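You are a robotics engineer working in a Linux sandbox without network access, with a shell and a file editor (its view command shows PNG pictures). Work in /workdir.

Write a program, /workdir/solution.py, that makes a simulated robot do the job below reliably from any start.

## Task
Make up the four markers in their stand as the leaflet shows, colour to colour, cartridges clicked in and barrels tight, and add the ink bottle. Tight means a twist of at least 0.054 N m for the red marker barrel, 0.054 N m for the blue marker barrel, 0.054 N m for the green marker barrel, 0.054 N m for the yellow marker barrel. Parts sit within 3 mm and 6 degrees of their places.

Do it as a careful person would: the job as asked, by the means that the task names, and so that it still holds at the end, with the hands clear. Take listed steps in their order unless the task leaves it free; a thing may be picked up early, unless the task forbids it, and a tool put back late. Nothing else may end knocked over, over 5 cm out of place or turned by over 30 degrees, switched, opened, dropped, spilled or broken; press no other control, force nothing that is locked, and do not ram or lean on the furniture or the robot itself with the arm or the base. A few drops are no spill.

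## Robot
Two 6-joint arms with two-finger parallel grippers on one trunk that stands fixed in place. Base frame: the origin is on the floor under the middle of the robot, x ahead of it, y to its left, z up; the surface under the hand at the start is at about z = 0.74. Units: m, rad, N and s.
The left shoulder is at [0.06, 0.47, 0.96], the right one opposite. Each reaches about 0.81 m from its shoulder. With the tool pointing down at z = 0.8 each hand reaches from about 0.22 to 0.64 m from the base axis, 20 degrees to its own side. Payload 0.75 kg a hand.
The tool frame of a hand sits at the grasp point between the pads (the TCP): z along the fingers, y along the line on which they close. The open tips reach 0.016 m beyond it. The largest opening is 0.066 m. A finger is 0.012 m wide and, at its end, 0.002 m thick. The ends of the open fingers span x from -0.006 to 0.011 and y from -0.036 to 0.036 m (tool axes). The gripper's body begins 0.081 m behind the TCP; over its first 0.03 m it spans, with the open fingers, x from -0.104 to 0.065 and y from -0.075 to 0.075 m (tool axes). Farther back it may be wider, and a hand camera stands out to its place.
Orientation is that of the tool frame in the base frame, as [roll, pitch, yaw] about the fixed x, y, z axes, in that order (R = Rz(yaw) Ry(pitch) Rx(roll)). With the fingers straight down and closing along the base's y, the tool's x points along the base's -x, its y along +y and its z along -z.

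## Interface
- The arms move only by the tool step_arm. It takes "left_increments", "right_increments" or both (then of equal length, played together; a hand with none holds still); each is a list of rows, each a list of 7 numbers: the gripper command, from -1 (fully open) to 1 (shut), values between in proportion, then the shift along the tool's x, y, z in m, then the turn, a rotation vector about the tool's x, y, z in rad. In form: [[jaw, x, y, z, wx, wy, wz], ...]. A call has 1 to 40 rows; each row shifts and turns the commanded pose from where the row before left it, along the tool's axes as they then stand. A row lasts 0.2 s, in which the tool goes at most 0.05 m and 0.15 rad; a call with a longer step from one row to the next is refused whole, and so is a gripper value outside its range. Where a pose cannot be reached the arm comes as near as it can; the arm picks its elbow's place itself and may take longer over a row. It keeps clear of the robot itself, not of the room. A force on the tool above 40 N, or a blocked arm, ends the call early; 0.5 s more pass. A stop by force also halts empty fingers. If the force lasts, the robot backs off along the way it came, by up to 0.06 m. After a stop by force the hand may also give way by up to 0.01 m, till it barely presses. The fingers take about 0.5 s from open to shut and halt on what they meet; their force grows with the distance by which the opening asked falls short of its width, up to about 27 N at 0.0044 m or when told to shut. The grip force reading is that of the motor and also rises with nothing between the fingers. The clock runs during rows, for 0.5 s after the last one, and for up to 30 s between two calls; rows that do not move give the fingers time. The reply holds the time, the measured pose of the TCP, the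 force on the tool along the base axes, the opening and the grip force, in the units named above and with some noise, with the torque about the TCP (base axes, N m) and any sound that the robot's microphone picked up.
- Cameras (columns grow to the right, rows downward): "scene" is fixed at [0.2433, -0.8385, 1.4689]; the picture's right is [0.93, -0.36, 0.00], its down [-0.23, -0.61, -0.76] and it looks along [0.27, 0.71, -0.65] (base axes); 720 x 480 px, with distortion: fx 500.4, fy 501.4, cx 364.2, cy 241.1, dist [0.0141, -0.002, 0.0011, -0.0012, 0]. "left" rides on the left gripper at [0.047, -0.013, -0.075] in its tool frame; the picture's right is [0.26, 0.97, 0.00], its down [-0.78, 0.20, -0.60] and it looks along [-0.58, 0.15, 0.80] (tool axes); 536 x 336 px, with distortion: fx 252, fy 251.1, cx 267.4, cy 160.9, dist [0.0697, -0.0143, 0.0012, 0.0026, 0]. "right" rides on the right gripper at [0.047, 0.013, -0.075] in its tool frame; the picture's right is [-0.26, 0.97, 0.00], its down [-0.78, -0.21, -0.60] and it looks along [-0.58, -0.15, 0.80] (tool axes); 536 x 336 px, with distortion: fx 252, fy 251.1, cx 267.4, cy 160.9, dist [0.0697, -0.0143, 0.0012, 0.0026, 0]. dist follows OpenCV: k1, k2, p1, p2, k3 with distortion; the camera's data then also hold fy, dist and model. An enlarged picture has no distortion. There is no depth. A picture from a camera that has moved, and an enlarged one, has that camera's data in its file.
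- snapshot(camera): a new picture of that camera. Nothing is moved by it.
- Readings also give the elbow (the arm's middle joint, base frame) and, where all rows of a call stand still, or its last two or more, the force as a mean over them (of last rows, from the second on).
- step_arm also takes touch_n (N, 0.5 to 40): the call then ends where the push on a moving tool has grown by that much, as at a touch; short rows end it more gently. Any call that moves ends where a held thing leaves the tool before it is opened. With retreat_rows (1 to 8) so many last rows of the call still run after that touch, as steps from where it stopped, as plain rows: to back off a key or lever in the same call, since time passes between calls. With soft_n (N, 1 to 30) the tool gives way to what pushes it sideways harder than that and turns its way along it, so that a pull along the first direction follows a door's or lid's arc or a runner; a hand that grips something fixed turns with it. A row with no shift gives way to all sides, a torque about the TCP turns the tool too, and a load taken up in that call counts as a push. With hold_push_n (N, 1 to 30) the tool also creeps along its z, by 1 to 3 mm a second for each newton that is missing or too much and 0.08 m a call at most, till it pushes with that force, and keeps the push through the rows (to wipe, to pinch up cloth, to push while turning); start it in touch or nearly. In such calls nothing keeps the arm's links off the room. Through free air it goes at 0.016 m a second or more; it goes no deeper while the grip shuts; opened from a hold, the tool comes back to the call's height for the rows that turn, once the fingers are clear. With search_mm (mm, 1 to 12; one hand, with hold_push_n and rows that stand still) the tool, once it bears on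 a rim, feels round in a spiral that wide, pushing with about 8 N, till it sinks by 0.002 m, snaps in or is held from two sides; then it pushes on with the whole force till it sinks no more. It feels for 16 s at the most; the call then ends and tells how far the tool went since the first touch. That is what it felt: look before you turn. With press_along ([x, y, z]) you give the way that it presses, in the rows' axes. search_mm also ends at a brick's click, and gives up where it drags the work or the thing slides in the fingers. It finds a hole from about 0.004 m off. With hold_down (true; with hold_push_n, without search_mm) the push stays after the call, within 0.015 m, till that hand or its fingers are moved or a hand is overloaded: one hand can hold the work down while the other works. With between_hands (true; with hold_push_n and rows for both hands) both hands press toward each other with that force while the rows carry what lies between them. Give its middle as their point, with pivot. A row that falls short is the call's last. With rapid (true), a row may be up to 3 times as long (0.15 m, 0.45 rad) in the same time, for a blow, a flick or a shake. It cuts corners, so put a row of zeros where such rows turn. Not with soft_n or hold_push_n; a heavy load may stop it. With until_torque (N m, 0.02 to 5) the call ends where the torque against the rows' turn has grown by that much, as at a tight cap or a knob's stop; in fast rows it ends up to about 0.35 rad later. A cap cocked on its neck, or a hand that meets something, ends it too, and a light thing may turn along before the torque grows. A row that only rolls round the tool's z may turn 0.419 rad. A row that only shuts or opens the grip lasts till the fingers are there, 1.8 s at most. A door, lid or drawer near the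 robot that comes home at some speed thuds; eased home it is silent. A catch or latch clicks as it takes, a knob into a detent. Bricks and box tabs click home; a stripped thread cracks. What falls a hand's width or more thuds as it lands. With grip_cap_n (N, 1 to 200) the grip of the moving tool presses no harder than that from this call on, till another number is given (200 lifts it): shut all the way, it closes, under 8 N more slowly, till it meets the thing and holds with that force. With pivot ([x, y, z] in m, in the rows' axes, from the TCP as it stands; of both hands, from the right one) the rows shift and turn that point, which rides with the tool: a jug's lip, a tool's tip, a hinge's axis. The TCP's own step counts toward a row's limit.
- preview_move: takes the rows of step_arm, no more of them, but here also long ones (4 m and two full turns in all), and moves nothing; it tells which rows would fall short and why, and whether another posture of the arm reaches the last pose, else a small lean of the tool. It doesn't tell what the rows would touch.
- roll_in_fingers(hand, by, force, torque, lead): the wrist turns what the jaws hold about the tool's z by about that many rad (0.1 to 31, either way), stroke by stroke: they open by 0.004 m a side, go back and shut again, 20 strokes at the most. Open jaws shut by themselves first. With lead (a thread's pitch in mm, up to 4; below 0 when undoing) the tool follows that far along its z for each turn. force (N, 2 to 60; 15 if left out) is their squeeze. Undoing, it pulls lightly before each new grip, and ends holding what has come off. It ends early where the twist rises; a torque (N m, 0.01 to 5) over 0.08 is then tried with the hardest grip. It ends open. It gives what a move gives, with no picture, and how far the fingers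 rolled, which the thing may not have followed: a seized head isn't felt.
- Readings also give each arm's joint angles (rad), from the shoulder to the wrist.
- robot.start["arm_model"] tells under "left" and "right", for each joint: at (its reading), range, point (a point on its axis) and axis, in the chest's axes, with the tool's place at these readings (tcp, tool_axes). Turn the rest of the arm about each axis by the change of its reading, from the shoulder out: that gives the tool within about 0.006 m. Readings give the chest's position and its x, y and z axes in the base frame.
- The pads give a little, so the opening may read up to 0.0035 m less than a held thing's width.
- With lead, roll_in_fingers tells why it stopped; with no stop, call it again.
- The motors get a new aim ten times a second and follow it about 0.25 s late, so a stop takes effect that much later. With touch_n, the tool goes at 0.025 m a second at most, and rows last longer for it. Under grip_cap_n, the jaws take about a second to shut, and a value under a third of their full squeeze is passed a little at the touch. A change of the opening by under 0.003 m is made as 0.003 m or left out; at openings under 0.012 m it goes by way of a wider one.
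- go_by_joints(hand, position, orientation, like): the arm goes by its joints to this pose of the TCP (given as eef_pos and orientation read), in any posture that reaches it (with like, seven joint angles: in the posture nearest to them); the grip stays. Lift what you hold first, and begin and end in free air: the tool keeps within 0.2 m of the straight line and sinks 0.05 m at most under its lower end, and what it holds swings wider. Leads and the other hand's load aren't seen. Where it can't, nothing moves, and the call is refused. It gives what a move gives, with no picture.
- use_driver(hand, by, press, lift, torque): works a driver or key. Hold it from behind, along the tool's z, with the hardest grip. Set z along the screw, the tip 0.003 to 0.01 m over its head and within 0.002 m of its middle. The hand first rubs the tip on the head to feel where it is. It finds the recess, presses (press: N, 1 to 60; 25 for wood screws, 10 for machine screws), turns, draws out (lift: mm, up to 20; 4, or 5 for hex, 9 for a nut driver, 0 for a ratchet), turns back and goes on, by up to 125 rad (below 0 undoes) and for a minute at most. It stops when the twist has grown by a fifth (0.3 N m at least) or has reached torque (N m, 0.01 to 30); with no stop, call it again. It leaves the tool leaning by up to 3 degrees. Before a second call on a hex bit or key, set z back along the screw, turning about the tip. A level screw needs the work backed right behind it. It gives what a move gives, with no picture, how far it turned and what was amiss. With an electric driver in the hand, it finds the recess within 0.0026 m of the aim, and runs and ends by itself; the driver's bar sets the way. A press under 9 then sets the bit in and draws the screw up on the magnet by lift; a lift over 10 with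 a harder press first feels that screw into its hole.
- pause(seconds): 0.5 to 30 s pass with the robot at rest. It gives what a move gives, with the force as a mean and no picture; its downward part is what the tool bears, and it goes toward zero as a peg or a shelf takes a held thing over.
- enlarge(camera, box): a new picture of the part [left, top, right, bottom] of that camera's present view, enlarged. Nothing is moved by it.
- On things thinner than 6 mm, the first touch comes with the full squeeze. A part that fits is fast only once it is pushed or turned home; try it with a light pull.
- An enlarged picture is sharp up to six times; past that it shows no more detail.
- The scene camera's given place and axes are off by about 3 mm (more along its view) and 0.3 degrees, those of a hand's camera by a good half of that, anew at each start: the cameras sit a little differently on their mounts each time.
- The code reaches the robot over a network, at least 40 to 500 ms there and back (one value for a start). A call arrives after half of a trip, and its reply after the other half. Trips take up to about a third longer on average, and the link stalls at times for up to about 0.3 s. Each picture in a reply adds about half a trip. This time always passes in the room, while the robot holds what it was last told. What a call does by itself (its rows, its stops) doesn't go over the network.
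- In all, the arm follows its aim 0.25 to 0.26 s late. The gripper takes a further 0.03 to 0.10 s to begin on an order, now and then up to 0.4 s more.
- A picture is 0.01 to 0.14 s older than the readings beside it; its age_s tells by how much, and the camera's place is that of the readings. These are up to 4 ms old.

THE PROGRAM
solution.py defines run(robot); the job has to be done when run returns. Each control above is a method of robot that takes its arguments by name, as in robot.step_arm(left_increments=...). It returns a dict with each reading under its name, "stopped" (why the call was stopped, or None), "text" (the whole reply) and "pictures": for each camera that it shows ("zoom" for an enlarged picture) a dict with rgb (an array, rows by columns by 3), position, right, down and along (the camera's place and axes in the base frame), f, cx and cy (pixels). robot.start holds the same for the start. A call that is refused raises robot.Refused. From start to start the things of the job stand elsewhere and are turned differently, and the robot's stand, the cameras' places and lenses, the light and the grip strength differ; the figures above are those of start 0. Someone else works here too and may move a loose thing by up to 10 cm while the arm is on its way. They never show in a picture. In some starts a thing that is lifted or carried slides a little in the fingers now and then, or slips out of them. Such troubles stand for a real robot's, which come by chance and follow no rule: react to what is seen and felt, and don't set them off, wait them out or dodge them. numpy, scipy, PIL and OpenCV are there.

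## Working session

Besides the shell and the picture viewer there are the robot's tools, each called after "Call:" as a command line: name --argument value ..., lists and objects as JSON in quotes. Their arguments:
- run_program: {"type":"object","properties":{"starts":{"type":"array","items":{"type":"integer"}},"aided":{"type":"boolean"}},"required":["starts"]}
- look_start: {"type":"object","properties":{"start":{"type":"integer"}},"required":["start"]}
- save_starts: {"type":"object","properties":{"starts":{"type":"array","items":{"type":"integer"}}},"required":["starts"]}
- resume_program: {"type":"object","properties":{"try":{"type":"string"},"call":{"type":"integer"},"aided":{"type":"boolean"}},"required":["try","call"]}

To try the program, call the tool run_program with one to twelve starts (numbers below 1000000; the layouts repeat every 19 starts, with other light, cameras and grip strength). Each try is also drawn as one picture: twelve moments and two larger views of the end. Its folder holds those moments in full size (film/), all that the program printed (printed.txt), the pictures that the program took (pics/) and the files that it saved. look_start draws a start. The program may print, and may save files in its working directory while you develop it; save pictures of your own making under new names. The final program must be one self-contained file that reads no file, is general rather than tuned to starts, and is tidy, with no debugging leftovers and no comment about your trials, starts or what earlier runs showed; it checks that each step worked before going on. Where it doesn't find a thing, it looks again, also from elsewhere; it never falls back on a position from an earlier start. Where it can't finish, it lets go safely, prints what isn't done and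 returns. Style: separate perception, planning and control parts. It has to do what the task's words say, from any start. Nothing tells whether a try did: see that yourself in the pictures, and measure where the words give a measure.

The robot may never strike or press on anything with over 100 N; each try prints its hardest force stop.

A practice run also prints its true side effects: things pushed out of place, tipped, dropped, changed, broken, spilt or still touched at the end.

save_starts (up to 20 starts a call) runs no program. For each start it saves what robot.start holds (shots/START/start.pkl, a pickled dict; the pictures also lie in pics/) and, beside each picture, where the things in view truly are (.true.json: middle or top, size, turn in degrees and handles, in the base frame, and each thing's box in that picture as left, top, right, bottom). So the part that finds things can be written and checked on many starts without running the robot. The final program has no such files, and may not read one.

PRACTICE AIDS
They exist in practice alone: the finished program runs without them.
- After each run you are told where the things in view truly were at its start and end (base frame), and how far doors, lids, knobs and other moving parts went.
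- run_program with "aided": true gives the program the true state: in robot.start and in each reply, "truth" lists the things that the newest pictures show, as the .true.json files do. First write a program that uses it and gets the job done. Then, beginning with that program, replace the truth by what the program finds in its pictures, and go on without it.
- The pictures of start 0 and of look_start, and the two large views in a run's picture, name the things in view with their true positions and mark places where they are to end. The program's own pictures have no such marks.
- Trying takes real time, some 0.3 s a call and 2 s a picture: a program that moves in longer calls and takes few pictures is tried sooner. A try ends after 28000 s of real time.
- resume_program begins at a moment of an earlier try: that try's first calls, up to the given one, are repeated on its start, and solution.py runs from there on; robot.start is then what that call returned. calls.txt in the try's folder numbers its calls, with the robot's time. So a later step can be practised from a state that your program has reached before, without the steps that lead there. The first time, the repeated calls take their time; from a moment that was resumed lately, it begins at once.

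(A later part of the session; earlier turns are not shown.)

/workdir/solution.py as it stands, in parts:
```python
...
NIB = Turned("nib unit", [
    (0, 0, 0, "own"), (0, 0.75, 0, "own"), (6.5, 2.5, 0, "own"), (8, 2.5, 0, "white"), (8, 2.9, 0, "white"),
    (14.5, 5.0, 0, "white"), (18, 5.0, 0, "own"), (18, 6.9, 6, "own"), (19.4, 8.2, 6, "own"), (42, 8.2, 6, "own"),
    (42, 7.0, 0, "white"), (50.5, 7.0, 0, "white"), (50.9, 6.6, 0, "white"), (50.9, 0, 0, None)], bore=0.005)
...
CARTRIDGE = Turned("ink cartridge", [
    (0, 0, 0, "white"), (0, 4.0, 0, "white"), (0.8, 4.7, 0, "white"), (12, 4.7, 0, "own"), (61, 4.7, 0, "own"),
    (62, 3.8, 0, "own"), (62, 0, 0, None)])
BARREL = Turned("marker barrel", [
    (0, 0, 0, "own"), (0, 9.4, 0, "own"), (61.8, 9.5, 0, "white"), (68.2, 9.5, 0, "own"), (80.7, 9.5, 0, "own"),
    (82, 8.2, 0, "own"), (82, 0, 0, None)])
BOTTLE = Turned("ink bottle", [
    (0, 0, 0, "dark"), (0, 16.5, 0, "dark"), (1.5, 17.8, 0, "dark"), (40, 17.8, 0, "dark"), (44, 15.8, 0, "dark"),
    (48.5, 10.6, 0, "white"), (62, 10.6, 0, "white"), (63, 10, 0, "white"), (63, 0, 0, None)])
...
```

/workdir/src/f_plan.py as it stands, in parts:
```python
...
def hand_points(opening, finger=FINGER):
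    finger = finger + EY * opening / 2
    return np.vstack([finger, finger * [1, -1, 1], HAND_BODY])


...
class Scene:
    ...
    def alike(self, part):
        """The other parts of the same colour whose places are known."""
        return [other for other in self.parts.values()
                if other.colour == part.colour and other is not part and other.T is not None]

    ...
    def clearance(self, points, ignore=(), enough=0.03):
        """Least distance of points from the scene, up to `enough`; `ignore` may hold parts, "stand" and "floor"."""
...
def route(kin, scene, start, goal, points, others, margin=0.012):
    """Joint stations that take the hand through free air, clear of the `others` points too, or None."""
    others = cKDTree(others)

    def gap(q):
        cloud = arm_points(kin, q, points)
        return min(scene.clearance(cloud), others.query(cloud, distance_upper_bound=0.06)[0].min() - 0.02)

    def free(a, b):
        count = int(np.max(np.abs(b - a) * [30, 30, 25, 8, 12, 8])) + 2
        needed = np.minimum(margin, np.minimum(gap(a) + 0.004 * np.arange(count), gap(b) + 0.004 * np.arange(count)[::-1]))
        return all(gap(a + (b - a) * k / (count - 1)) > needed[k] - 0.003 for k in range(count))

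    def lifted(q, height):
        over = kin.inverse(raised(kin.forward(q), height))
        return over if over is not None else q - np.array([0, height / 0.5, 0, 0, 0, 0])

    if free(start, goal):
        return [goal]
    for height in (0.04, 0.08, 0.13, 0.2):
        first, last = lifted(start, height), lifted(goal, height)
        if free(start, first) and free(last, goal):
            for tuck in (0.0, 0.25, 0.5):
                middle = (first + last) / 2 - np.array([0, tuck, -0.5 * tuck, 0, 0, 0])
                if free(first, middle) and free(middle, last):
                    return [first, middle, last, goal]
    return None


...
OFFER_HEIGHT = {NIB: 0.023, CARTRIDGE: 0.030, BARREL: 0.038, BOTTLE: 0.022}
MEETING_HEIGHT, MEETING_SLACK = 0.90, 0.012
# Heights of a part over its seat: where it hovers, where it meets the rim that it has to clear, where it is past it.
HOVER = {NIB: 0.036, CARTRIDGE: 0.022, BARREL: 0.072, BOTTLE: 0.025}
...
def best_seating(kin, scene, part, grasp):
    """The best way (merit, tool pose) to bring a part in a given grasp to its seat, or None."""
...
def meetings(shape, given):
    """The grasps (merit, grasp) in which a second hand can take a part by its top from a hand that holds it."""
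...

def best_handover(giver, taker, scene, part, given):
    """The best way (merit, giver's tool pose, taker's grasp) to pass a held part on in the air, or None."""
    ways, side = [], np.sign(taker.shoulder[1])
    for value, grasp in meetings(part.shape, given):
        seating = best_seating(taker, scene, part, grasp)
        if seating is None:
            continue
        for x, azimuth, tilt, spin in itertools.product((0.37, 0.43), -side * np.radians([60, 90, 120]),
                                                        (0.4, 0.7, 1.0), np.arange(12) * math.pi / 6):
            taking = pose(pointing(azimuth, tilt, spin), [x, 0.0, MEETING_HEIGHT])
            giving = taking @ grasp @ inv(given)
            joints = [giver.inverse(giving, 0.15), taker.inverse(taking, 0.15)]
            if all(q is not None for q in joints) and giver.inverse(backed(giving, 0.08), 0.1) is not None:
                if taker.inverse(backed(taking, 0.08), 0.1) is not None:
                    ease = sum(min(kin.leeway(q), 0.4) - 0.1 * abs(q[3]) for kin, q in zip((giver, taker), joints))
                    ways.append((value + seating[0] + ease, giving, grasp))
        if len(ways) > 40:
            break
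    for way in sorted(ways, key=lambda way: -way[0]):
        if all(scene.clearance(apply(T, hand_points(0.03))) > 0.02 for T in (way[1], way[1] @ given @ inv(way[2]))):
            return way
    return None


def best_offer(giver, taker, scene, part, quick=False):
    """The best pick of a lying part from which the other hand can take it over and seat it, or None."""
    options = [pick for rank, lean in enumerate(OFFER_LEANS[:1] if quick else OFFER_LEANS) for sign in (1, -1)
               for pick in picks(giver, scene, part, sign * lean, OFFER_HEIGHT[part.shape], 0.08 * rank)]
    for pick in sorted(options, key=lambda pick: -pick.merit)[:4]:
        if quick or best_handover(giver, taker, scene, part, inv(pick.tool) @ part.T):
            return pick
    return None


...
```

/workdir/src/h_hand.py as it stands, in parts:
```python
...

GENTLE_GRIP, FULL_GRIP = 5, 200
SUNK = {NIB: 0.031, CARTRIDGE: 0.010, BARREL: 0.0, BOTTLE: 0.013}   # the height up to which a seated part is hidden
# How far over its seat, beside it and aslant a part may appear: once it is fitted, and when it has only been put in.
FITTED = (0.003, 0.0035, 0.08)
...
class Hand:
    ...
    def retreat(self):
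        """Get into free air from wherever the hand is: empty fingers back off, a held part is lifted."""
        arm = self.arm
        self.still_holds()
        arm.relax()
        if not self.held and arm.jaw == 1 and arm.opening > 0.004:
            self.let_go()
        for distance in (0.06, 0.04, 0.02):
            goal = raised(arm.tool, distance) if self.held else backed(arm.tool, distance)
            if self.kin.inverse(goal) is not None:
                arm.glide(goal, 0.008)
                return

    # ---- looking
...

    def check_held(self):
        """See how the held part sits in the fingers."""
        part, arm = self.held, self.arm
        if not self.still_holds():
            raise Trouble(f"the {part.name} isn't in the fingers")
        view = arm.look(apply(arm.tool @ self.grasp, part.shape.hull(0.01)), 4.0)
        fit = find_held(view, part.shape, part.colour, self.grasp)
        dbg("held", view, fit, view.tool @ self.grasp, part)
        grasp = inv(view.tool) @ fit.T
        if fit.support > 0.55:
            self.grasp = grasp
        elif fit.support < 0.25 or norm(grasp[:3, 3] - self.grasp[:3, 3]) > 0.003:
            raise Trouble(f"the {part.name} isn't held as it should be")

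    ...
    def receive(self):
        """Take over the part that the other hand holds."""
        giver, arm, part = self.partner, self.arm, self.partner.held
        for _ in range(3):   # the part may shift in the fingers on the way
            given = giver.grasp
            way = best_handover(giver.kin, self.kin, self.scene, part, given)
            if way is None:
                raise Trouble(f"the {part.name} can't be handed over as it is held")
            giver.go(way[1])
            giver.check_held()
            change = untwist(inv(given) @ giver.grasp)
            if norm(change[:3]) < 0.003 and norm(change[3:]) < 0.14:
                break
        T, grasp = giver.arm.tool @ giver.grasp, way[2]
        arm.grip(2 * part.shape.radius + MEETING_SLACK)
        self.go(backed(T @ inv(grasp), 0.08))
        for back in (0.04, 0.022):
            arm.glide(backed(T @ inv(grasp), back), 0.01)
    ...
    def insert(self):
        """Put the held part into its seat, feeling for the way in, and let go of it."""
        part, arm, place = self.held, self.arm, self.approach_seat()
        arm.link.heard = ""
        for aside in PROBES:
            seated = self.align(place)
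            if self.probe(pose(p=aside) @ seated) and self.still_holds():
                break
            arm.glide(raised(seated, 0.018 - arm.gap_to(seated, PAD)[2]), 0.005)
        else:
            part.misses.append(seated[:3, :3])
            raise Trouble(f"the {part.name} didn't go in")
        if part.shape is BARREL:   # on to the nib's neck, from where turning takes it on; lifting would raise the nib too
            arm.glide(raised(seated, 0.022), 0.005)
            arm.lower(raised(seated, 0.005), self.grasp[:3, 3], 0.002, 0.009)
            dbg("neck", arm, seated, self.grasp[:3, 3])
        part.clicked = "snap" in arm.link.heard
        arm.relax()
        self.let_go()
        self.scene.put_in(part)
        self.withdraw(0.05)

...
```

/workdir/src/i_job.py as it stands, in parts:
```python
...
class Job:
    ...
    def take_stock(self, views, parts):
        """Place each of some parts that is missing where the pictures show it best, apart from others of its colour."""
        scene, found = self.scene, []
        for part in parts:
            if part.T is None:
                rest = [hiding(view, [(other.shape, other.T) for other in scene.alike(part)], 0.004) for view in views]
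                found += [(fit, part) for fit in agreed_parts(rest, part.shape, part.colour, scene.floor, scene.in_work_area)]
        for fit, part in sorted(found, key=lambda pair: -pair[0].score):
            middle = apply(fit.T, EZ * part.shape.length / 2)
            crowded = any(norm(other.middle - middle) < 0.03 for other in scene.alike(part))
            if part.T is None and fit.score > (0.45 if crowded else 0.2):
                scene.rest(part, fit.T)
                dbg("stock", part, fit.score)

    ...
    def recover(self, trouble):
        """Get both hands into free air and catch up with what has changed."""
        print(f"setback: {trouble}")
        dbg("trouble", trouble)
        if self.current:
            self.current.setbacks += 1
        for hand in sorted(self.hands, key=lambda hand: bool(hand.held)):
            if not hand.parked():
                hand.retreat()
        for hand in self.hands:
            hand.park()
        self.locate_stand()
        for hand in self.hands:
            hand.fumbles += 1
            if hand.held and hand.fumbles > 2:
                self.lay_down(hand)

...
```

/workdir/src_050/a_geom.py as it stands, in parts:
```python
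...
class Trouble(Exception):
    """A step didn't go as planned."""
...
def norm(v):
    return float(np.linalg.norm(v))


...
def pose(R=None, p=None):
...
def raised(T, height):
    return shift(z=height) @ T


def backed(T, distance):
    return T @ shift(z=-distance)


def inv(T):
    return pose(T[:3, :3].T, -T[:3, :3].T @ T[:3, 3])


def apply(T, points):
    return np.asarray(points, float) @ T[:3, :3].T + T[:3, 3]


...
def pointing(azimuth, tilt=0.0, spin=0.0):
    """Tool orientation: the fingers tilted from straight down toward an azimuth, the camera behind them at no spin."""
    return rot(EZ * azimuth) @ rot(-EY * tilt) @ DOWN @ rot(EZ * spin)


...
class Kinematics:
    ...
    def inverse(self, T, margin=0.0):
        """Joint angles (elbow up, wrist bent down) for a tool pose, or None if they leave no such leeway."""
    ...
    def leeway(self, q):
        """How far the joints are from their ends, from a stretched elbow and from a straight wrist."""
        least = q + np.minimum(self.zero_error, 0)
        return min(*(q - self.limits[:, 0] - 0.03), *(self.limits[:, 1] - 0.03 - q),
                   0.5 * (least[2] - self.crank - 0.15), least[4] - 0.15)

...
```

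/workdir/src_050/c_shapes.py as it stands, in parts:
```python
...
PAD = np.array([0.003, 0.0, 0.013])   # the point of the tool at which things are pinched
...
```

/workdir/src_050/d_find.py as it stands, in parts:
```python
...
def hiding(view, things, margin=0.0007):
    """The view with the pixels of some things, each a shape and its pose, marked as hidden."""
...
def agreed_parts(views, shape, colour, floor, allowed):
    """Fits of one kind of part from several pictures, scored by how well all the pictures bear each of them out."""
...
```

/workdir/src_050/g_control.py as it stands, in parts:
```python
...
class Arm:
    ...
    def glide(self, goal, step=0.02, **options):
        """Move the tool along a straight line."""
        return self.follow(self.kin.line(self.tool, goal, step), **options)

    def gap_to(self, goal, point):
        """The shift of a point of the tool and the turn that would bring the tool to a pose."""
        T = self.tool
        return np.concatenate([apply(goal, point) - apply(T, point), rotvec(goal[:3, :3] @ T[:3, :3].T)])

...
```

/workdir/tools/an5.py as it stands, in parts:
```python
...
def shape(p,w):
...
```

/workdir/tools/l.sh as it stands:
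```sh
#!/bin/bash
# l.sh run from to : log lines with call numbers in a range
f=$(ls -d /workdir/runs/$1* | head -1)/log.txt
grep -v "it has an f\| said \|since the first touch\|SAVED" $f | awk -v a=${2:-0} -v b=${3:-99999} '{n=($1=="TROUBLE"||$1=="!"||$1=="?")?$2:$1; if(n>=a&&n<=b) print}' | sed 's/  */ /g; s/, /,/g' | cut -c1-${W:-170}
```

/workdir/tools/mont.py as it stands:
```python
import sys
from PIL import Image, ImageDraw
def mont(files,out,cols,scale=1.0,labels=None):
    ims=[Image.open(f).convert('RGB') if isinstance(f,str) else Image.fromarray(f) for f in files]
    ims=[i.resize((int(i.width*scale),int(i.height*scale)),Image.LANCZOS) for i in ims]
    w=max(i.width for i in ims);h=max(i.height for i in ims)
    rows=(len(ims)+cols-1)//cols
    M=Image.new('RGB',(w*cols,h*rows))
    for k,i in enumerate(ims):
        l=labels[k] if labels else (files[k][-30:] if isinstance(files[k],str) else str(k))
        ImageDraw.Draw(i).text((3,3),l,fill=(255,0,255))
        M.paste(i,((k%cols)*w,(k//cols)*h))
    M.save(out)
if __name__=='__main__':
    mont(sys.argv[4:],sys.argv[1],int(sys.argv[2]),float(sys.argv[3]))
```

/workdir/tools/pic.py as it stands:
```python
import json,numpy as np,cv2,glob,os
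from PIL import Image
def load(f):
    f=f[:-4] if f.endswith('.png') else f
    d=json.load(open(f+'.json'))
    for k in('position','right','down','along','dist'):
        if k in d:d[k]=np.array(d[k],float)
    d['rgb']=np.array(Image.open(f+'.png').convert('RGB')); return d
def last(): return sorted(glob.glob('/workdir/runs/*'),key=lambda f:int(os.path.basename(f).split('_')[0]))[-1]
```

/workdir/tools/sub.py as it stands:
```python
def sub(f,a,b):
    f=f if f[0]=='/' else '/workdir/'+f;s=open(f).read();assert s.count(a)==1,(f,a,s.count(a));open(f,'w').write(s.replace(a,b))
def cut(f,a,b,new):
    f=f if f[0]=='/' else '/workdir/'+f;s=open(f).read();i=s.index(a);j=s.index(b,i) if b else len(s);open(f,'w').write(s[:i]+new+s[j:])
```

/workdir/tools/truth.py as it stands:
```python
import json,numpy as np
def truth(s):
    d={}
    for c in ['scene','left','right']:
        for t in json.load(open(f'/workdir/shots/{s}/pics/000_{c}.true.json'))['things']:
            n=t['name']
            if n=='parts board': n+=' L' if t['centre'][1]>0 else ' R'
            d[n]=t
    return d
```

```bash
cd /workdir; cat exp/base3.py | head -120; W=200 tools/l.sh 050_start50 0 99999 | grep -n "red cartridge" | head -40
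```

```text
import pickle,time,traceback
np.set_printoptions(precision=4,suppress=True,linewidth=220)
_Link=Link
class Link(_Link):
    def __init__(s,robot): super().__init__(robot);s.truth={};s.n=0;s.nv=0;s.note(robot.start);K_[0]=s
    def note(s,r):
        for t in (r.get('truth') or []): s.truth[t['name']]=t
    def call(s,n,**k):
        s.n+=1;r=super().call(n,**k);s.note(r)
        for key in r:
            if not (key in USUAL or key.split('_',1)[-1] in USUAL or 'allow a turn' in key or 'it has an f' in key or 'it sank' in str(r[key])): log('   !',s.n,key,str(r[key])[:300])
        for line in r.get('text','').splitlines():
            if not line.startswith(('left_','right_','chest','left joints','right joints','picture','time_s','truth')) and line.split(':')[0] not in r and line.strip(): log('   ?',s.n,line[:300])
        return r
USUAL={'eef_pos','orientation','force','ft_torque','gripper_width','gripper_force','joint angles','elbow','time_s','stopped','text','pictures','truth','chest position','chest axes','mean force','taken','stops so far'}
K_=[None];QUIET={'lower'};LOG=[None]
def log(*a):
    if LOG[0] is None: LOG[0]=open('log.txt','w')
    print(*a,file=LOG[0],flush=True)
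def mm(T): return (untwist(T)*[1000,1000,1000,57.3,57.3,57.3]).round(1)
def keep(k,tag,v,**x):
    w=copy.copy(v);w.rgb=w.rgb.astype(np.uint8);w.maps={};w.hidden=None if w.hidden is None else w.hidden.astype(np.uint8)
    k.nv+=1;pickle.dump((tag,w.__dict__,x),open(f'view_{k.nv:03d}_{tag}.pkl','wb'))
def tru(k,n): t=k.truth.get(n);return t and (t['centre'],t['yaw'],t['tilt'])
def true_pose(t,K):
    c=np.array(t['centre'])
    if t['tilt']>45:
        z=-flat(np.radians(t['yaw']+90));x=np.cross(EZ,z);return pose(np.column_stack([x,np.cross(z,x),z]),c-z*K.length/2)
    return pose(rot(EZ*np.radians(t['yaw'])),c-EZ*K.length/2)
def rel(k,p):
    if p.name not in k.truth or 'marker stand' not in k.truth: return ''
    t=k.truth[p.name];s=k.truth['marker stand'];S=pose(rot(EZ*np.radians(s['yaw'])),np.array(s['centre'])+[0,0,.02])
    return ((apply(inv(S),t['centre'])-[SOCKET_X.get(p.colour,RECESS_X),0,p.shape.length/2+SEAT_HEIGHT[p.shape]])*1000).round(1).tolist(),round(wrap(t['yaw']-s['yaw'],60),1),t['tilt']
def said(text): return ' | '.join(l for l in text.splitlines() if not l.startswith(('left_','right_','chest','left joints','right joints','picture','time_s','truth')))[:500]
def save(job,tag):
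    k=job.link;r,s=k.robot,k.state;k.robot=k.state=None
    ids={id(x):n for n,x in dict(NIB=NIB,CARTRIDGE=CARTRIDGE,BARREL=BARREL,BOTTLE=BOTTLE,COLLAR=COLLAR).items()}
    class P(pickle.Pickler):
        def persistent_id(s,o):
            if isinstance(o,type) and o.__name__ in globals() and globals()[o.__name__] is o: return o.__name__
            return ids.get(id(o))
    P(open(f'state_{tag}.pkl','wb')).dump(job);k.robot,k.state=r,s;log('SAVED',tag,'call',k.n,k.state['time_s'])
def restore(robot,f):
    class U(pickle.Unpickler):
        def persistent_load(s,n): return globals()[n]
    job=U(open(f,'rb')).load();k=K_[0]=job.link;k.robot=robot;k.state=robot.start
    for p in job.scene.parts.values(): p.__dict__.setdefault('misses',[])
    job.scene.__dict__.setdefault('trail',[])
    for h in job.hands: h.arm.aim_known=False;h.__dict__.setdefault('fumbles',0);h.arm.__dict__.setdefault('extra_lag',np.zeros((2,6)))
    return job
JOB=[None]
def dbg(tag,a,b=None,c=None,part=None):
    k=K_[0];head=f'{k.n} {tag}'
    if tag in QUIET: return
    if tag=='follow':
        pickle.dump((k.n,a.name,a.joints,a.aim,a.sense,b,a.aim_known,a.kin.shoulder_load(a.joints),a.lead(a.joints,a.sense)),open('follow.pkl','ab'))
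    elif isinstance(a,Arm):
        T=a.tool;log(' ',head,a.name[0],'' if b is None else (-a.gap_to(b,np.zeros(3) if c is None else c)[:3]*1000).round(1).tolist(),'lag',((a.aim-a.joints-a.friction(a.joints)[0])*1000).round().astype(int).tolist(),'w',a.opening)
    elif isinstance(a,View):
        keep(k,tag,a,T=b and b.T,kind=part and part.shape.kind,colour=part and part.colour,prior=c)
        if c is not None: log(' ',head,f'v{k.nv}',b and (mm(inv(c)@b.T).tolist(),round(b.support,2),b.count),(rel(k,part) if tag=='seat' else tru(k,part.name) or '') if part else (tru(k,'marker stand') or '', b and place_of(b.T)) if tag=='locate' else '')
    elif tag=='stock':
        t=k.truth.get(a.name);log(' ',head,a.name,round(b,2),a.middle.round(3),'up' if a.upright else 'lying',t and ((a.middle-t['centre'])*1000).round())
    elif tag=='pick': log(head,a.name,'L' if b.kin.shoulder[1]>0 else 'R','merit',round(b.merit,2),'tilt',round(math.degrees(angle_between(b.tool[:3,2],-EZ))),'open',round(b.opening*1000),'RESTAGE' if b.leave is not None else '',k.state['time_s'])
    elif tag=='stroke':
        p=apply(inv(JOB[0].scene.stand),a.start);log(head,'L' if a.kin.shoulder[1]>0 else 'R',(('recess' if p[0]>0 else 'red') if a.in_hole else f'side {p.round(2)}'),(a.stations[1]-a.stations[0]).round(3),'lean',round(math.degrees(angle_between(a.R[:,2],-EZ))),'to',place_of(a.stand))
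    elif tag=='done': log(head,a.name,rel(k,a),k.state['time_s'],'cpu',round(time.process_time()));save(JOB[0],a.name.replace(' ','_'))
    elif tag=='stage': pass
    elif tag=='trouble': log('TROUBLE',head,repr(a),[f'{f.name}' for f in traceback.extract_tb(a.__traceback__)][1:]);print('   at call',k.n)
    else: log(' ',head,a,b if b is not None else '')
```

```bash
cd /workdir; for r in runs/050_start*; do awk '$2=="pick"{p=$4; if($3=="bottle")p="bottle"; rs=($0~/RESTAGE/)} $2=="lifted"&&!rs{print p,"lift",$NF} $2=="received"{print p,"recv",$NF} $2=="probe"{print p,"probe",$NF}' $r/log.txt; done | sort | uniq -c | awk '{k=$2" "$3; s[k]=s[k]" "$4*1000"x"$1} END{for(k in s)print k":"s[k]}' | sort; grep -n "TROUBLE" runs/050_start*/log.txt | cut -c1-200
```

```text
bottle lift: 0x1 19.5x3 19.6x4 19.7x4 19.8x1
bottle probe: 19.5x6 19.6x5 19.7x3 19.8x3
ink lift: 6x1 7.6x1 7.8x2 8x14 8.1x4 8.2x21 8.3x4 8.4x2
ink probe: 5.3x1 5.5x3 5.7x2 6x2 7.6x1 7.8x2 7.9x1 8x18 8.1x5 8.2x21 8.3x6 8.4x3
marker lift: 17.7x4 17.8x5 17.9x12 18x17 18.1x3 18.2x7
marker probe: 17.7x5 17.8x5 17.9x14 18x16 18.1x3 18.2x8
nib lift: 15.4x1 15.6x1 17.2x1 17.3x5 17.4x11 17.5x28 17.6x2
nib probe: 15.1x3 15.2x53 15.3x22 15.4x12 17.2x2 17.3x1
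nib recv: 15.1x2 15.2x25 15.3x7 15.4x11 17.1x1 28.3x1
runs/050_start38/log.txt:75:TROUBLE 252 trouble Trouble("the yellow nib unit can't be handed over as it is held") ['advance', 'deliver', 'receive']
runs/050_start38/log.txt:77:TROUBLE 259 trouble Trouble("the yellow nib unit can't be handed over as it is held") ['advance', 'deliver', 'receive']
runs/050_start38/log.txt:79:TROUBLE 262 trouble Trouble("the yellow nib unit can't be handed over as it is held") ['advance', 'deliver', 'receive']
runs/050_start40/log.txt:59:TROUBLE 200 trouble Trouble('no free way for the left arm') ['advance', 'deliver', 'working', 'park', 'go']
runs/050_start40/log.txt:60:TROUBLE 204 trouble Trouble('no free way for the left arm') ['recover', 'park', 'go']
runs/050_start40/log.txt:61:TROUBLE 204 trouble Trouble('no free way for the left arm') ['advance', 'deliver', 'working', 'park', 'go']
runs/050_start40/log.txt:62:TROUBLE 208 trouble Trouble('no free way for the left arm') ['recover', 'park', 'go']
runs/050_start40/log.txt:63:TROUBLE 208 trouble Trouble('no free way for the left arm') ['advance', 'deliver', 'working', 'park', 'go']
runs/050_start40/log.txt:64:TROUBLE 212 trouble Trouble('no free way for the left arm') ['recover', 'park', 'go']
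runs/050_start40/log.txt:65:TROUBLE 212 trouble Trouble('no free way for the left arm') ['advance', 'deliver', 'working', 'park', 'go']
runs/050_start40/log.txt:88:TROUBLE 303 trouble Trouble("the yellow nib unit isn't where it was") ['advance', 'fetch', 'inspect']
runs/050_start41/log.txt:292:TROUBLE 839 trouble Trouble('the green marker barrel slipped from the fingers') ['advance', 'fasten', 'screw_on']
runs/050_start42/log.txt:117:TROUBLE 419 trouble Trouble("the right hand didn't get hold of the green nib unit") ['advance', 'deliver', 'receive']
runs/050_start44/log.txt:124:TROUBLE 460 trouble Trouble("the blue nib unit didn't go in") ['advance', 'deliver', 'insert']
runs/050_start46/log.txt:364:TROUBLE 1088 trouble Trouble("the ink bottle isn't in the fingers") ['advance', 'fetch', 'check_held']
runs/050_start47/log.txt:79:TROUBLE 253 trouble Trouble('there is no way to take the red nib unit') ['advance', 'fetch']
runs/050_start50/log.txt:208:TROUBLE 703 trouble Trouble("the red ink cartridge doesn't show in its seat") ['advance', 'deliver', 'check_seat']
```

```bash
cd /workdir; sed -n 172,235p runs/050_start50/log.txt | sed 's/  */ /g; s/, /,/g' | cut -c1-190; sed -n 1,60p src/c_shapes.py
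```

```text
559 pick red ink cartridge L merit 1.64 tilt 42 open 25 997.0
 568 take l [0.1,-0.2,-0.1] lag [3,-30,9,0,-5,-3] w 0.0255
 569 shut l [0.6,-0.6,0.9] lag [2,-28,10,-1,-5,-3] w 0.0062
 570 lifted l [-3.3,0.6,-4.6] lag [-1,-23,3,1,5,1] w 0.006
 571 held v107 ([0.4,6.3,0.7,-0.1,0.7,0.0],0.82,47) 
 573 stand v108 ([0.3,0.6,-0.0,0.0,-0.1,-0.3],0.94,152) 
 575 held v109 ([-0.6,2.5,0.8,-0.7,0.3,0.0],0.96,49) 
 577 stand v110 ([0.0,0.0,0.0,0.0,0.0,0.0],0.0,0) 
 591 probe l [1.0,-2.3,7.2] lag [1,29,17,-11,1,7] w 0.006
 593 held v111 ([0.5,1.5,0.4,0.2,-0.6,0.0],0.98,47) 
 595 stand v112 ([0.0,0.0,0.0,0.0,0.0,0.0],0.0,0) 
 605 probe l [1.0,-1.2,7.1] lag [-4,27,23,-5,3,-7] w 0.006
 607 held v113 ([-2.2,0.3,0.5,-0.3,2.2,0.0],0.96,45) 
 609 stand v114 ([0.0,0.0,0.0,0.0,0.0,0.0],0.0,0) 
 620 probe l [0.0,-0.2,7.5] lag [-4,26,21,-2,-7,-12] w 0.0057
 622 held v115 ([0.5,1.1,0.1,0.1,-0.6,0.0],0.98,43) 
 624 stand v116 ([-0.4,0.0,0.0,-0.0,-0.0,-0.0],1.0,53) 
 633 probe l [1.4,-2.8,6.7] lag [1,22,36,-8,-16,-2] w 0.0057
 635 held v117 ([0.4,0.6,0.4,0.5,-0.4,0.0],0.94,42) 
 637 stand v118 ([-0.0,-0.2,0.1,-0.0,-0.0,-0.0],1.0,9) 
 646 probe l [0.6,-1.7,7.4] lag [1,28,25,-4,-4,-7] w 0.0055
 648 held v119 ([0.7,1.1,-0.7,0.1,-0.9,0.0],0.93,41) 
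 650 stand v120 ([0.0,0.0,0.0,0.0,0.0,0.0],0.0,0) 
 663 probe l [0.0,-3.2,6.2] lag [0,19,33,-8,-8,2] w 0.0055
 665 held v121 ([2.3,1.3,0.9,0.4,-2.4,0.0],0.93,41) 
 667 stand v122 ([-0.0,-0.3,0.0,-0.0,-0.0,-0.0],1.0,60) 
 676 probe l [3.1,-3.7,5.4] lag [3,28,30,-7,-18,2] w 0.0055
 678 held v123 ([1.4,0.7,0.8,0.1,-1.9,0.0],0.76,32) 
 680 stand v124 ([0.2,0.0,0.1,-0.0,-0.0,-0.0],1.0,27) 
 690 probe l [-1.4,1.3,1.3] lag [0,3,24,2,-16,-6] w 0.0053
 695 stand v125 ([0.5,0.2,-0.5,0.0,-0.2,0.0],0.87,158) 
 696 seat v126 ([0.2,0.5,-3.2,-1.6,0.2,0.0],0.22,19) 
 699 stand v127 ([-1.2,-1.3,-2.0,0.1,-0.2,0.1],0.91,151) 
 700 seat v128 ([-0.4,-0.4,13.3,-1.6,-0.7,-0.0],0.14,16) 
 702 stand v129 ([0.0,1.1,-0.9,-0.1,0.3,-0.3],0.98,243) 
 703 seat v130 ([-0.1,1.4,-1.5,0.3,-0.2,-0.0],0.35,30) 
TROUBLE 703 trouble Trouble("the red ink cartridge doesn't show in its seat") ['advance','deliver','check_seat']
 710 locate v131 ([0.8,0.3,0.6,0.8,0.5,0.4],0.99,296) ('',array([ 0.4328,-0.1199,0.5833]))
 712 stand v132 ([0.5,0.1,-1.0,0.2,0.1,0.1],0.99,201) 
 713 seat v133 ([0.2,-1.0,-3.1,2.1,1.3,0.0],0.25,21) 
 715 stand v134 ([-0.6,-0.1,-0.2,0.0,-0.0,-0.2],0.94,208) 
 716 seat v135 ([0.4,0.6,-2.1,-1.3,1.2,0.0],0.26,22) 
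 718 stand v136 ([0.6,-1.4,-1.2,0.1,-0.3,0.1],0.92,213) 
 719 seat v137 ([-1.0,0.9,-3.1,-2.1,-2.5,0.0],0.28,24) 
 721 stand v138 ([-0.1,0.8,-0.7,0.2,0.1,0.1],0.98,251) 
 722 seat v139 ([-1.1,-0.6,-2.5,0.8,-1.0,-0.0],0.31,27) 
 726 stock red ink cartridge 0.34 [ 0.299 -0.227 0.742] lying None
 729 inspect v142 ([-0.3,-1.5,-1.2,-0.1,1.8,-0.0],0.91,103) 
729 pick red ink cartridge R merit 0.4 tilt 40 open 20 1223.6
 743 take r [-1.1,0.2,1.0] lag [-1,30,-4,11,-27,-6] w 0.0191
 744 shut r [0.1,0.7,1.2] lag [0,30,-4,5,-24,-5] w 0.008
 745 lifted r [0.0,-0.4,0.6] lag [0,-16,14,3,0,1] w 0.008
 746 held v143 ([0.8,1.6,0.5,-0.6,-0.6,-0.0],0.87,83) 
 748 stand v144 ([-0.5,0.7,-0.0,0.1,0.0,-0.2],0.91,169) 
 750 held v145 ([-0.0,1.0,0.9,-0.8,0.3,0.0],0.93,86) 
 752 stand v146 ([0.5,-0.1,-0.0,0.0,-0.0,0.1],1.0,5) 
 766 probe r [1.8,0.0,7.5] lag [-5,37,3,10,-8,2] w 0.008
 768 held v147 ([-0.6,0.7,-0.6,2.0,0.5,-0.0],0.92,79) 
 770 stand v148 ([0.3,0.0,0.0,0.0,-0.0,0.0],1.0,11) 
 785 probe r [1.3,0.2,6.9] lag [0,36,5,7,-24,14] w 0.008
 787 held v149 ([-0.1,0.4,0.2,0.7,0.1,-0.0],0.9,77) 
 789 stand v150 ([0.3,-0.2,0.1,-0.0,0.0,0.1],1.0,6) 
 800 probe r [0.8,0.5,1.4] lag [3,16,9,-2,-3,3] w 0.008
 805 stand v151 ([-0.1,-0.0,0.1,-0.0,-0.1,0.1],0.75,128) 

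# ======================================================================
# Perception: the shapes of the things
# ======================================================================

STAND_HALF = (0.138, 0.045)
STAND_HEIGHT = 0.040
SOCKET_X = dict(zip(COLOURS, (-0.104, -0.052, 0.0, 0.052)))
SOCKET_APOTHEM = 0.0086
RECESS_X, RECESS_RADIUS = 0.106, 0.0188
LABEL_Y, LABEL_HALF = -0.029, (0.016, 0.008)


def stand_outline(eye, filled=()):
    """The stand, origin in the middle of its top, x from the red socket to the bottle's recess."""
    outline = Outline()
    for colour, x in SOCKET_X.items():
        centre = np.array([x, LABEL_Y, 0.0002])
        for sign in (-1, 1):
            middle = centre + sign * EY * LABEL_HALF[1]
            outline.add_line(middle - EX * 0.013, middle + EX * 0.013, -sign * EY, colour, 0.002)
            middle = centre + sign * EX * LABEL_HALF[0]
            outline.add_line(middle - EY * 0.005, middle + EY * 0.005, -sign * EX, colour, 0.001)
        if colour not in filled:
            for k in range(6):
                out = flat(math.pi / 6 + k * math.pi / 3)
                middle, half = np.array([x, 0, -0.0004]) + out * SOCKET_APOTHEM, np.cross(EZ, out) * 0.0035
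                outline.add_line(middle - half, middle + half, -out, "shade", 0.002, 0.3)
    if "bottle" not in filled:
        out = ring(30)
        outline.add([RECESS_X, 0, -0.0004] + out * RECESS_RADIUS, np.cross(EZ, out), -out, "shade", 0.3)
    for axis, other, half, length in ((EX, EY, *STAND_HALF), (EY, EX, *STAND_HALF[::-1])):
        for sign in (-1, 1):
            out, run = sign * axis, other * (length - 0.006)
            if eye @ out < half:
                middle = out * (half - 0.0005) - EZ * 0.0003
                outline.add_line(middle - run, middle + run, -out, "wood", 0.004)
            elif eye @ out > half + 0.15 * eye[2]:
                middle = out * half - EZ * 0.0345
                outline.add_line(middle - run, middle + run, EZ, "wood", 0.006, 0.3)
    return outline


class Turned:
    """A part that is round or six-sided about its z axis, which points up once it is in place.

    Each row of the profile (in mm, from the bottom's middle round to the top's) holds the height, the radius, the
    number of sides (0 if round) and the material from there to the next row; "own" is the part's colour.
    """

    def __init__(self, kind, profile, bore=0.0):
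        self.kind, self.bore = kind, bore
        self.z, self.r = (np.array([row[k] for row in profile]) / 1000 for k in (0, 1))
        self.sides, self.materials = ([row[k] for row in profile] for k in (2, 3))
        self.length, self.radius = self.z.max(), self.r.max()
        self.normals = unit(np.column_stack([np.diff(self.z), -np.diff(self.r)]))
        outer = self.r / np.where(self.sides, math.cos(math.pi / 6), 1)
        self.cylinders = np.array([[self.z[k], self.z[k + 1], max(outer[k:k + 2])]
                                   for k in range(len(profile) - 1) if self.z[k + 1] - self.z[k] > 0.0005])
```

```bash
cd /workdir; grep -n "^PAD\|^FINGERTIP\|^TIP_\|^FULL_OPEN" src/*.py; cat > /tmp/e.py <<'EOF'
exec(open('/workdir/tools/sub.py').read())
P='src/f_plan.py'
sub(P,'''    def free(a, b):
        count = int(np.max(np.abs(b - a) * [30, 30, 25, 8, 12, 8])) + 2
        needed = np.minimum(margin, np.minimum(gap(a) + 0.004 * np.arange(count), gap(b) + 0.004 * np.arange(count)[::-1]))
''','''    def free(a, b, growth=0.004):
        count = int(np.max(np.abs(b - a) * [30, 30, 25, 8, 12, 8])) + 2
        gain = growth * np.arange(count)   # from where it starts or ends close to something, the gap has to widen
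        needed = np.minimum(margin, np.minimum(gap(a) + gain, gap(b) + gain[::-1]))
''')
sub(P,'''    for height in (0.04, 0.08, 0.13, 0.2):
        first, last = lifted(start, height), lifted(goal, height)
        if free(start, first) and free(last, goal):
''','''    for growth, height in itertools.product((0.004, 0.0), (0.04, 0.08, 0.13, 0.2)):
        first, last = lifted(start, height), lifted(goal, height)
        if free(start, first, growth) and free(last, goal):
''')
sub(P,'''MEETING_HEIGHT, MEETING_SLACK = 0.90, 0.012
''','''MEETING_HEIGHTS, MEETING_SLACK = (0.90, 0.945), 0.012
''')
cut(P,'def best_handover(','def best_offer(','''def best_handover(giver, taker, scene, part, given):
    """The best way (merit, giver's tool pose, taker's grasp) to pass a held part on in the air, or None."""
    side, points = np.sign(taker.shoulder[1]), hand_points(0.03)
    seatings = [(value, grasp, best_seating(taker, scene, part, grasp)) for value, grasp in meetings(part.shape, given)]
    for height in MEETING_HEIGHTS:
        ways = []
        for value, grasp, seating in seatings:
            if seating is None or len(ways) > 40:
                continue
            for x, azimuth, tilt, spin in itertools.product((0.37, 0.43), -side * np.radians([60, 90, 120]),
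                                                            (0.4, 0.7, 1.0), np.arange(12) * math.pi / 6):
                taking = pose(pointing(azimuth, tilt, spin), [x, 0.0, height])
                hands = [(giver, taking @ grasp @ inv(given)), (taker, taking)]
                joints = [kin.inverse(T, 0.15) for kin, T in hands]
                if all(q is not None for q in joints) and all(kin.inverse(backed(T, 0.08), 0.1) is not None for kin, T in hands):
                    ease = sum(min(kin.leeway(q), 0.4) - 0.1 * abs(q[3]) for kin, q in zip((giver, taker), joints))
                    ways.append((value + seating[0] + ease, hands[0][1], grasp))
        for way in sorted(ways, key=lambda way: -way[0]):
            poses = [backed(T, back) for T in (way[1], way[1] @ given @ inv(way[2])) for back in (0.0, 0.04, 0.08)]
            if all(scene.clearance(apply(T, points)) > 0.025 for T in poses):
                return way
    return None


''')
H='src/h_hand.py'
sub(H,'''        for distance in (0.06, 0.04, 0.02):
            goal = raised(arm.tool, distance) if self.held else backed(arm.tool, distance)
            if self.kin.inverse(goal) is not None:
                arm.glide(goal, 0.008)
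                return
''','''        here, points = arm.tool, self.points()
        needed = min(self.scene.clearance(apply(here, points)), 0.01) - 0.002
        for move, distance in itertools.product([raised] if self.held else [backed, raised], (0.06, 0.04, 0.02)):
            path = [move(here, distance * k / 3) for k in (1, 2, 3)]
            free = move is raised or all(self.scene.clearance(apply(T, points)) > needed for T in path)
            if free and self.kin.inverse(path[-1]) is not None:
                arm.glide(path[-1], 0.008)
                return
''')
sub(H,'''empty fingers back off, a held part is lifted."""''','''empty fingers back off if there is room, else it rises."""''')
sub(H,'''    def check_held(self):
''','''    def holds_poorly(self):
        """Whether the part is only caught by the pads' edge, where it won't stay."""
        return norm(apply(inv(self.grasp), PAD)[:2]) > self.held.shape.radius + 0.0015

    def check_held(self):
''')
sub(H,'''            arm.glide(raised(seated, 0.018 - arm.gap_to(seated, PAD)[2]), 0.005)
        else:
''','''            arm.glide(raised(seated, 0.018 - arm.gap_to(seated, PAD)[2]), 0.005)
            if self.held and self.holds_poorly():
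                self.fumbles = FUMBLES
                raise Trouble(f"the {part.name} is working its way out of the fingers")
        else:
''')
sub(H,'''GENTLE_GRIP, FULL_GRIP = 5, 200
''','''GENTLE_GRIP, FULL_GRIP = 5, 200
FUMBLES = 3   # setbacks with one grasp, before the part is laid down to be taken anew
''')
J='src/i_job.py'
sub(J,'''hand.held and hand.fumbles > 2:''','''hand.held and hand.fumbles >= FUMBLES:''')
sub(H,'''            if way is None:
                raise Trouble(f"the {part.name} can't be handed over as it is held")
''','''            if way is None:
                giver.fumbles = FUMBLES
                raise Trouble(f"the {part.name} can't be handed over as it is held")
''')
sub(J,'''        """Place each of some parts that is missing where the pictures show it best, apart from others of its colour."""
        scene, found = self.scene, []
        for part in parts:
            if part.T is None:
                rest = [hiding(view, [(other.shape, other.T) for other in scene.alike(part)], 0.004) for view in views]
                found += [(fit, part) for fit in agreed_parts(rest, part.shape, part.colour, scene.floor, scene.in_work_area)]
''','''        """Place each of some parts that is missing where the pictures show it best, apart from others of its colour."""
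        scene, found = self.scene, []
        for part in parts:
            if part.T is None:
                rest = [hiding(view, [(other.shape, other.T) for other in scene.alike(part)], 0.004) for view in views]
                fits = agreed_parts(rest, part.shape, part.colour, scene.floor, scene.in_work_area)
                found += [(fit, part) for fit in fits]
''')
EOF
python3 /tmp/e.py; python3 tools/final.py; python3 tools/lint.py; cat tools/dev.py
```

```text
src/c_shapes.py:150:FULL_OPENING = 0.066
src/c_shapes.py:151:TIP_Z, TIP_X = 0.0174, (-0.0017, 0.0080)
src/c_shapes.py:152:PAD = np.array([0.003, 0.0, 0.013])   # the point of the tool at which things are pinched
src/f_shove.py:8:FINGERTIP = np.array([0.003, 0.0, TIP_Z])
2884 lines; long: [1470]
undefined set()
unused []
twice set()
import sys,pickle,glob,os
sys.path.insert(0,'/workdir/tools')
from pic import load,last,Image
from mont import mont
from truth import truth
import numpy as np
np.set_printoptions(precision=4,suppress=True,linewidth=200)
for _f in sorted(glob.glob('/workdir/src/[a-z]_*.py')): exec(compile(open(_f).read(),_f,'exec'))
def rpose(r,h): return pose(Rotation.from_euler('xyz',r[h+'_orientation']).as_matrix(),r[h+'_eef_pos'])
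def rq(r,h): return np.array(r[h+'_joint angles'])[[0,1,3,4,5,6]]
def draw(view,shape,T,reach=3,scale=1):
    im=cv2.resize(view.rgb.astype(np.uint8),None,fx=scale,fy=scale,interpolation=cv2.INTER_CUBIC)
    m=measure_outline(view,shape,T,reach)
    if m is None: return im
    for p,n,o,q in zip(m['pixels'],m['normals'],m['offsets'],m['quality']):
        c=(0,255,0) if q>.2 and abs(o)<1 else (255,255,0) if q>.2 else (255,0,255)
        x=(p+.5)*scale-.5; cv2.circle(im,(int(round(x[0]*8)),int(round(x[1]*8))),6,c,-1,shift=3)
    return im
def groups(view,shape,T,reach=3,acc=None):
    m=measure_outline(view,shape,T,reach)
    mm=1000*np.linalg.norm(apply(inv(view.frame)@T,m['points']),axis=1)/view.focal[0]
    out={}
    for t in sorted(set(m['tags'])):
        k=(m['tags']==t)&(m['quality']>.2)
        if k.sum()>1:
            out[t]=round(float(np.median(m['offsets'][k]*mm[k])),2)
            if acc is not None: acc.setdefault(t,[]).append(out[t])
    return out
def getview(f):
    tag,d,x=pickle.load(open(f,'rb'));v=View.__new__(View);v.__dict__.update(d);v.rgb=v.rgb.astype(np.float32)
    if v.hidden is not None: v.hidden=v.hidden.astype(np.float32)
    v.maps={};v.tag=tag;v.x=x;v.file=f;return v
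def views(pat='',run=None):
    run=last() if run is None else (run if '/' in str(run) else glob.glob(f'/workdir/runs/{run}*')[0])
    return [getview(f) for f in sorted(glob.glob(f'{run}/view_*{pat}*.pkl'))]
def u8(v): return v.rgb.astype(np.uint8)
def rectify(v,o,u,w,ur,wr,k,grid=10,gamma=1):
    U,W=np.meshgrid(np.arange(ur[0],ur[1],1/k),np.arange(wr[1],wr[0],-1/k))
    P=np.asarray(o)+U[...,None]*np.asarray(u)/1000+W[...,None]*np.asarray(w)/1000
    im=(255*(v.sample(v.pixels(P))/255)**gamma).astype(np.uint8).copy();g=im.copy()
    for a in range(int(np.ceil(ur[0]/grid))*grid,ur[1],grid):
        x=int((a-ur[0])*k);cv2.line(g,(x,0),(x,9999),(255,0,255),1);cv2.putText(im,str(a),(x+1,10),0,.33,(255,0,255))
    for a in range(int(np.ceil(wr[0]/grid))*grid,wr[1],grid):
        y=int((wr[1]-a)*k);cv2.line(g,(0,y),(9999,y),(255,0,255),1);cv2.putText(im,str(a),(0,y-1),0,.33,(255,0,255))
    return cv2.addWeighted(im,.72,g,.28,0)
def mm(T): return (untwist(T)*[1000,1000,1000,57.3,57.3,57.3]).round(1)
exec(open('/workdir/exp/base3.py').read())
class _R: start=None
def state(run,tag): return restore(_R,glob.glob(f"/workdir/runs/{run}*/state_{tag}.pkl")[0])
```

```bash
cd /workdir; sed -n 1470p solution.py; cat > /tmp/t.py <<'EOF'
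exec(open('/workdir/tools/dev.py').read())
import collections
D=collections.defaultdict(list)
for r in sorted(glob.glob('/workdir/runs/050_start*')):
    for f in sorted(glob.glob(r+'/view_*held*.pkl')):
        tag,d,x=pickle.load(open(f,'rb'))
        if x['T'] is None: continue
        g=inv(d['tool'])@x['T']; D[x['kind']].append((round(1000*norm(apply(inv(g),PAD)[:2]),1),r[-2:]))
for k,v in D.items(): v.sort(); print(k,len(v),v[len(v)//2],v[-14:])
print([ (s.kind,s.radius) for s in (NIB,CARTRIDGE,BARREL,BOTTLE)])
EOF
python3 /tmp/t.py; ls runs/050_start40/*.pkl | grep state; ls runs/050_start38/*.pkl | grep state
```

```text
                if all(q is not None for q in joints) and all(kin.inverse(backed(T, 0.08), 0.1) is not None for kin, T in hands):
nib unit 240 (0.8, '39') [(2.5, '38'), (2.5, '43'), (2.5, '44'), (2.5, '46'), (2.7, '38'), (2.8, '45'), (2.8, '45'), (2.9, '45'), (2.9, '45'), (3.2, '43'), (3.4, '44'), (3.6, '44'), (4.0, '50'), (4.8, '50')]
ink cartridge 114 (1.4, '38') [(3.4, '50'), (3.6, '39'), (5.7, '41'), (7.0, '50'), (8.5, '50'), (8.8, '50'), (10.1, '50'), (11.4, '50'), (12.0, '50'), (13.0, '50'), (13.2, '50'), (14.2, '50'), (15.2, '50'), (15.7, '50')]
marker barrel 99 (1.0, '50') [(2.0, '42'), (2.0, '47'), (2.0, '47'), (2.1, '46'), (2.1, '47'), (2.1, '48'), (2.2, '48'), (2.3, '43'), (2.3, '50'), (2.4, '48'), (2.5, '46'), (2.6, '48'), (2.6, '48'), (2.9, '48')]
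ink bottle 29 (1.0, '42') [(1.0, '44'), (1.2, '41'), (1.2, '44'), (1.3, '41'), (1.7, '47'), (1.7, '47'), (1.8, '50'), (1.9, '43'), (1.9, '48'), (2.0, '48'), (2.0, '48'), (2.1, '48'), (2.3, '43'), (2.4, '50')]
[('nib unit', np.float64(0.008199999999999999)), ('ink cartridge', np.float64(0.0047)), ('marker barrel', np.float64(0.0095)), ('ink bottle', np.float64(0.0178))]
runs/050_start40/state_blue_ink_cartridge.pkl
runs/050_start40/state_blue_marker_barrel.pkl
runs/050_start40/state_blue_nib_unit.pkl
runs/050_start40/state_green_ink_cartridge.pkl
runs/050_start40/state_green_marker_barrel.pkl
runs/050_start40/state_green_nib_unit.pkl
runs/050_start40/state_ink_bottle.pkl
runs/050_start40/state_red_ink_cartridge.pkl
runs/050_start40/state_red_marker_barrel.pkl
runs/050_start40/state_red_nib_unit.pkl
runs/050_start40/state_survey.pkl
runs/050_start40/state_yellow_ink_cartridge.pkl
runs/050_start40/state_yellow_marker_barrel.pkl
runs/050_start40/state_yellow_nib_unit.pkl
runs/050_start38/state_blue_ink_cartridge.pkl
runs/050_start38/state_blue_marker_barrel.pkl
runs/050_start38/state_blue_nib_unit.pkl
runs/050_start38/state_green_ink_cartridge.pkl
runs/050_start38/state_green_marker_barrel.pkl
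runs/050_start38/state_green_nib_unit.pkl
runs/050_start38/state_ink_bottle.pkl
runs/050_start38/state_red_ink_cartridge.pkl
runs/050_start38/state_red_marker_barrel.pkl
runs/050_start38/state_red_nib_unit.pkl
runs/050_start38/state_survey.pkl
runs/050_start38/state_yellow_ink_cartridge.pkl
runs/050_start38/state_yellow_marker_barrel.pkl
runs/050_start38/state_yellow_nib_unit.pkl
```

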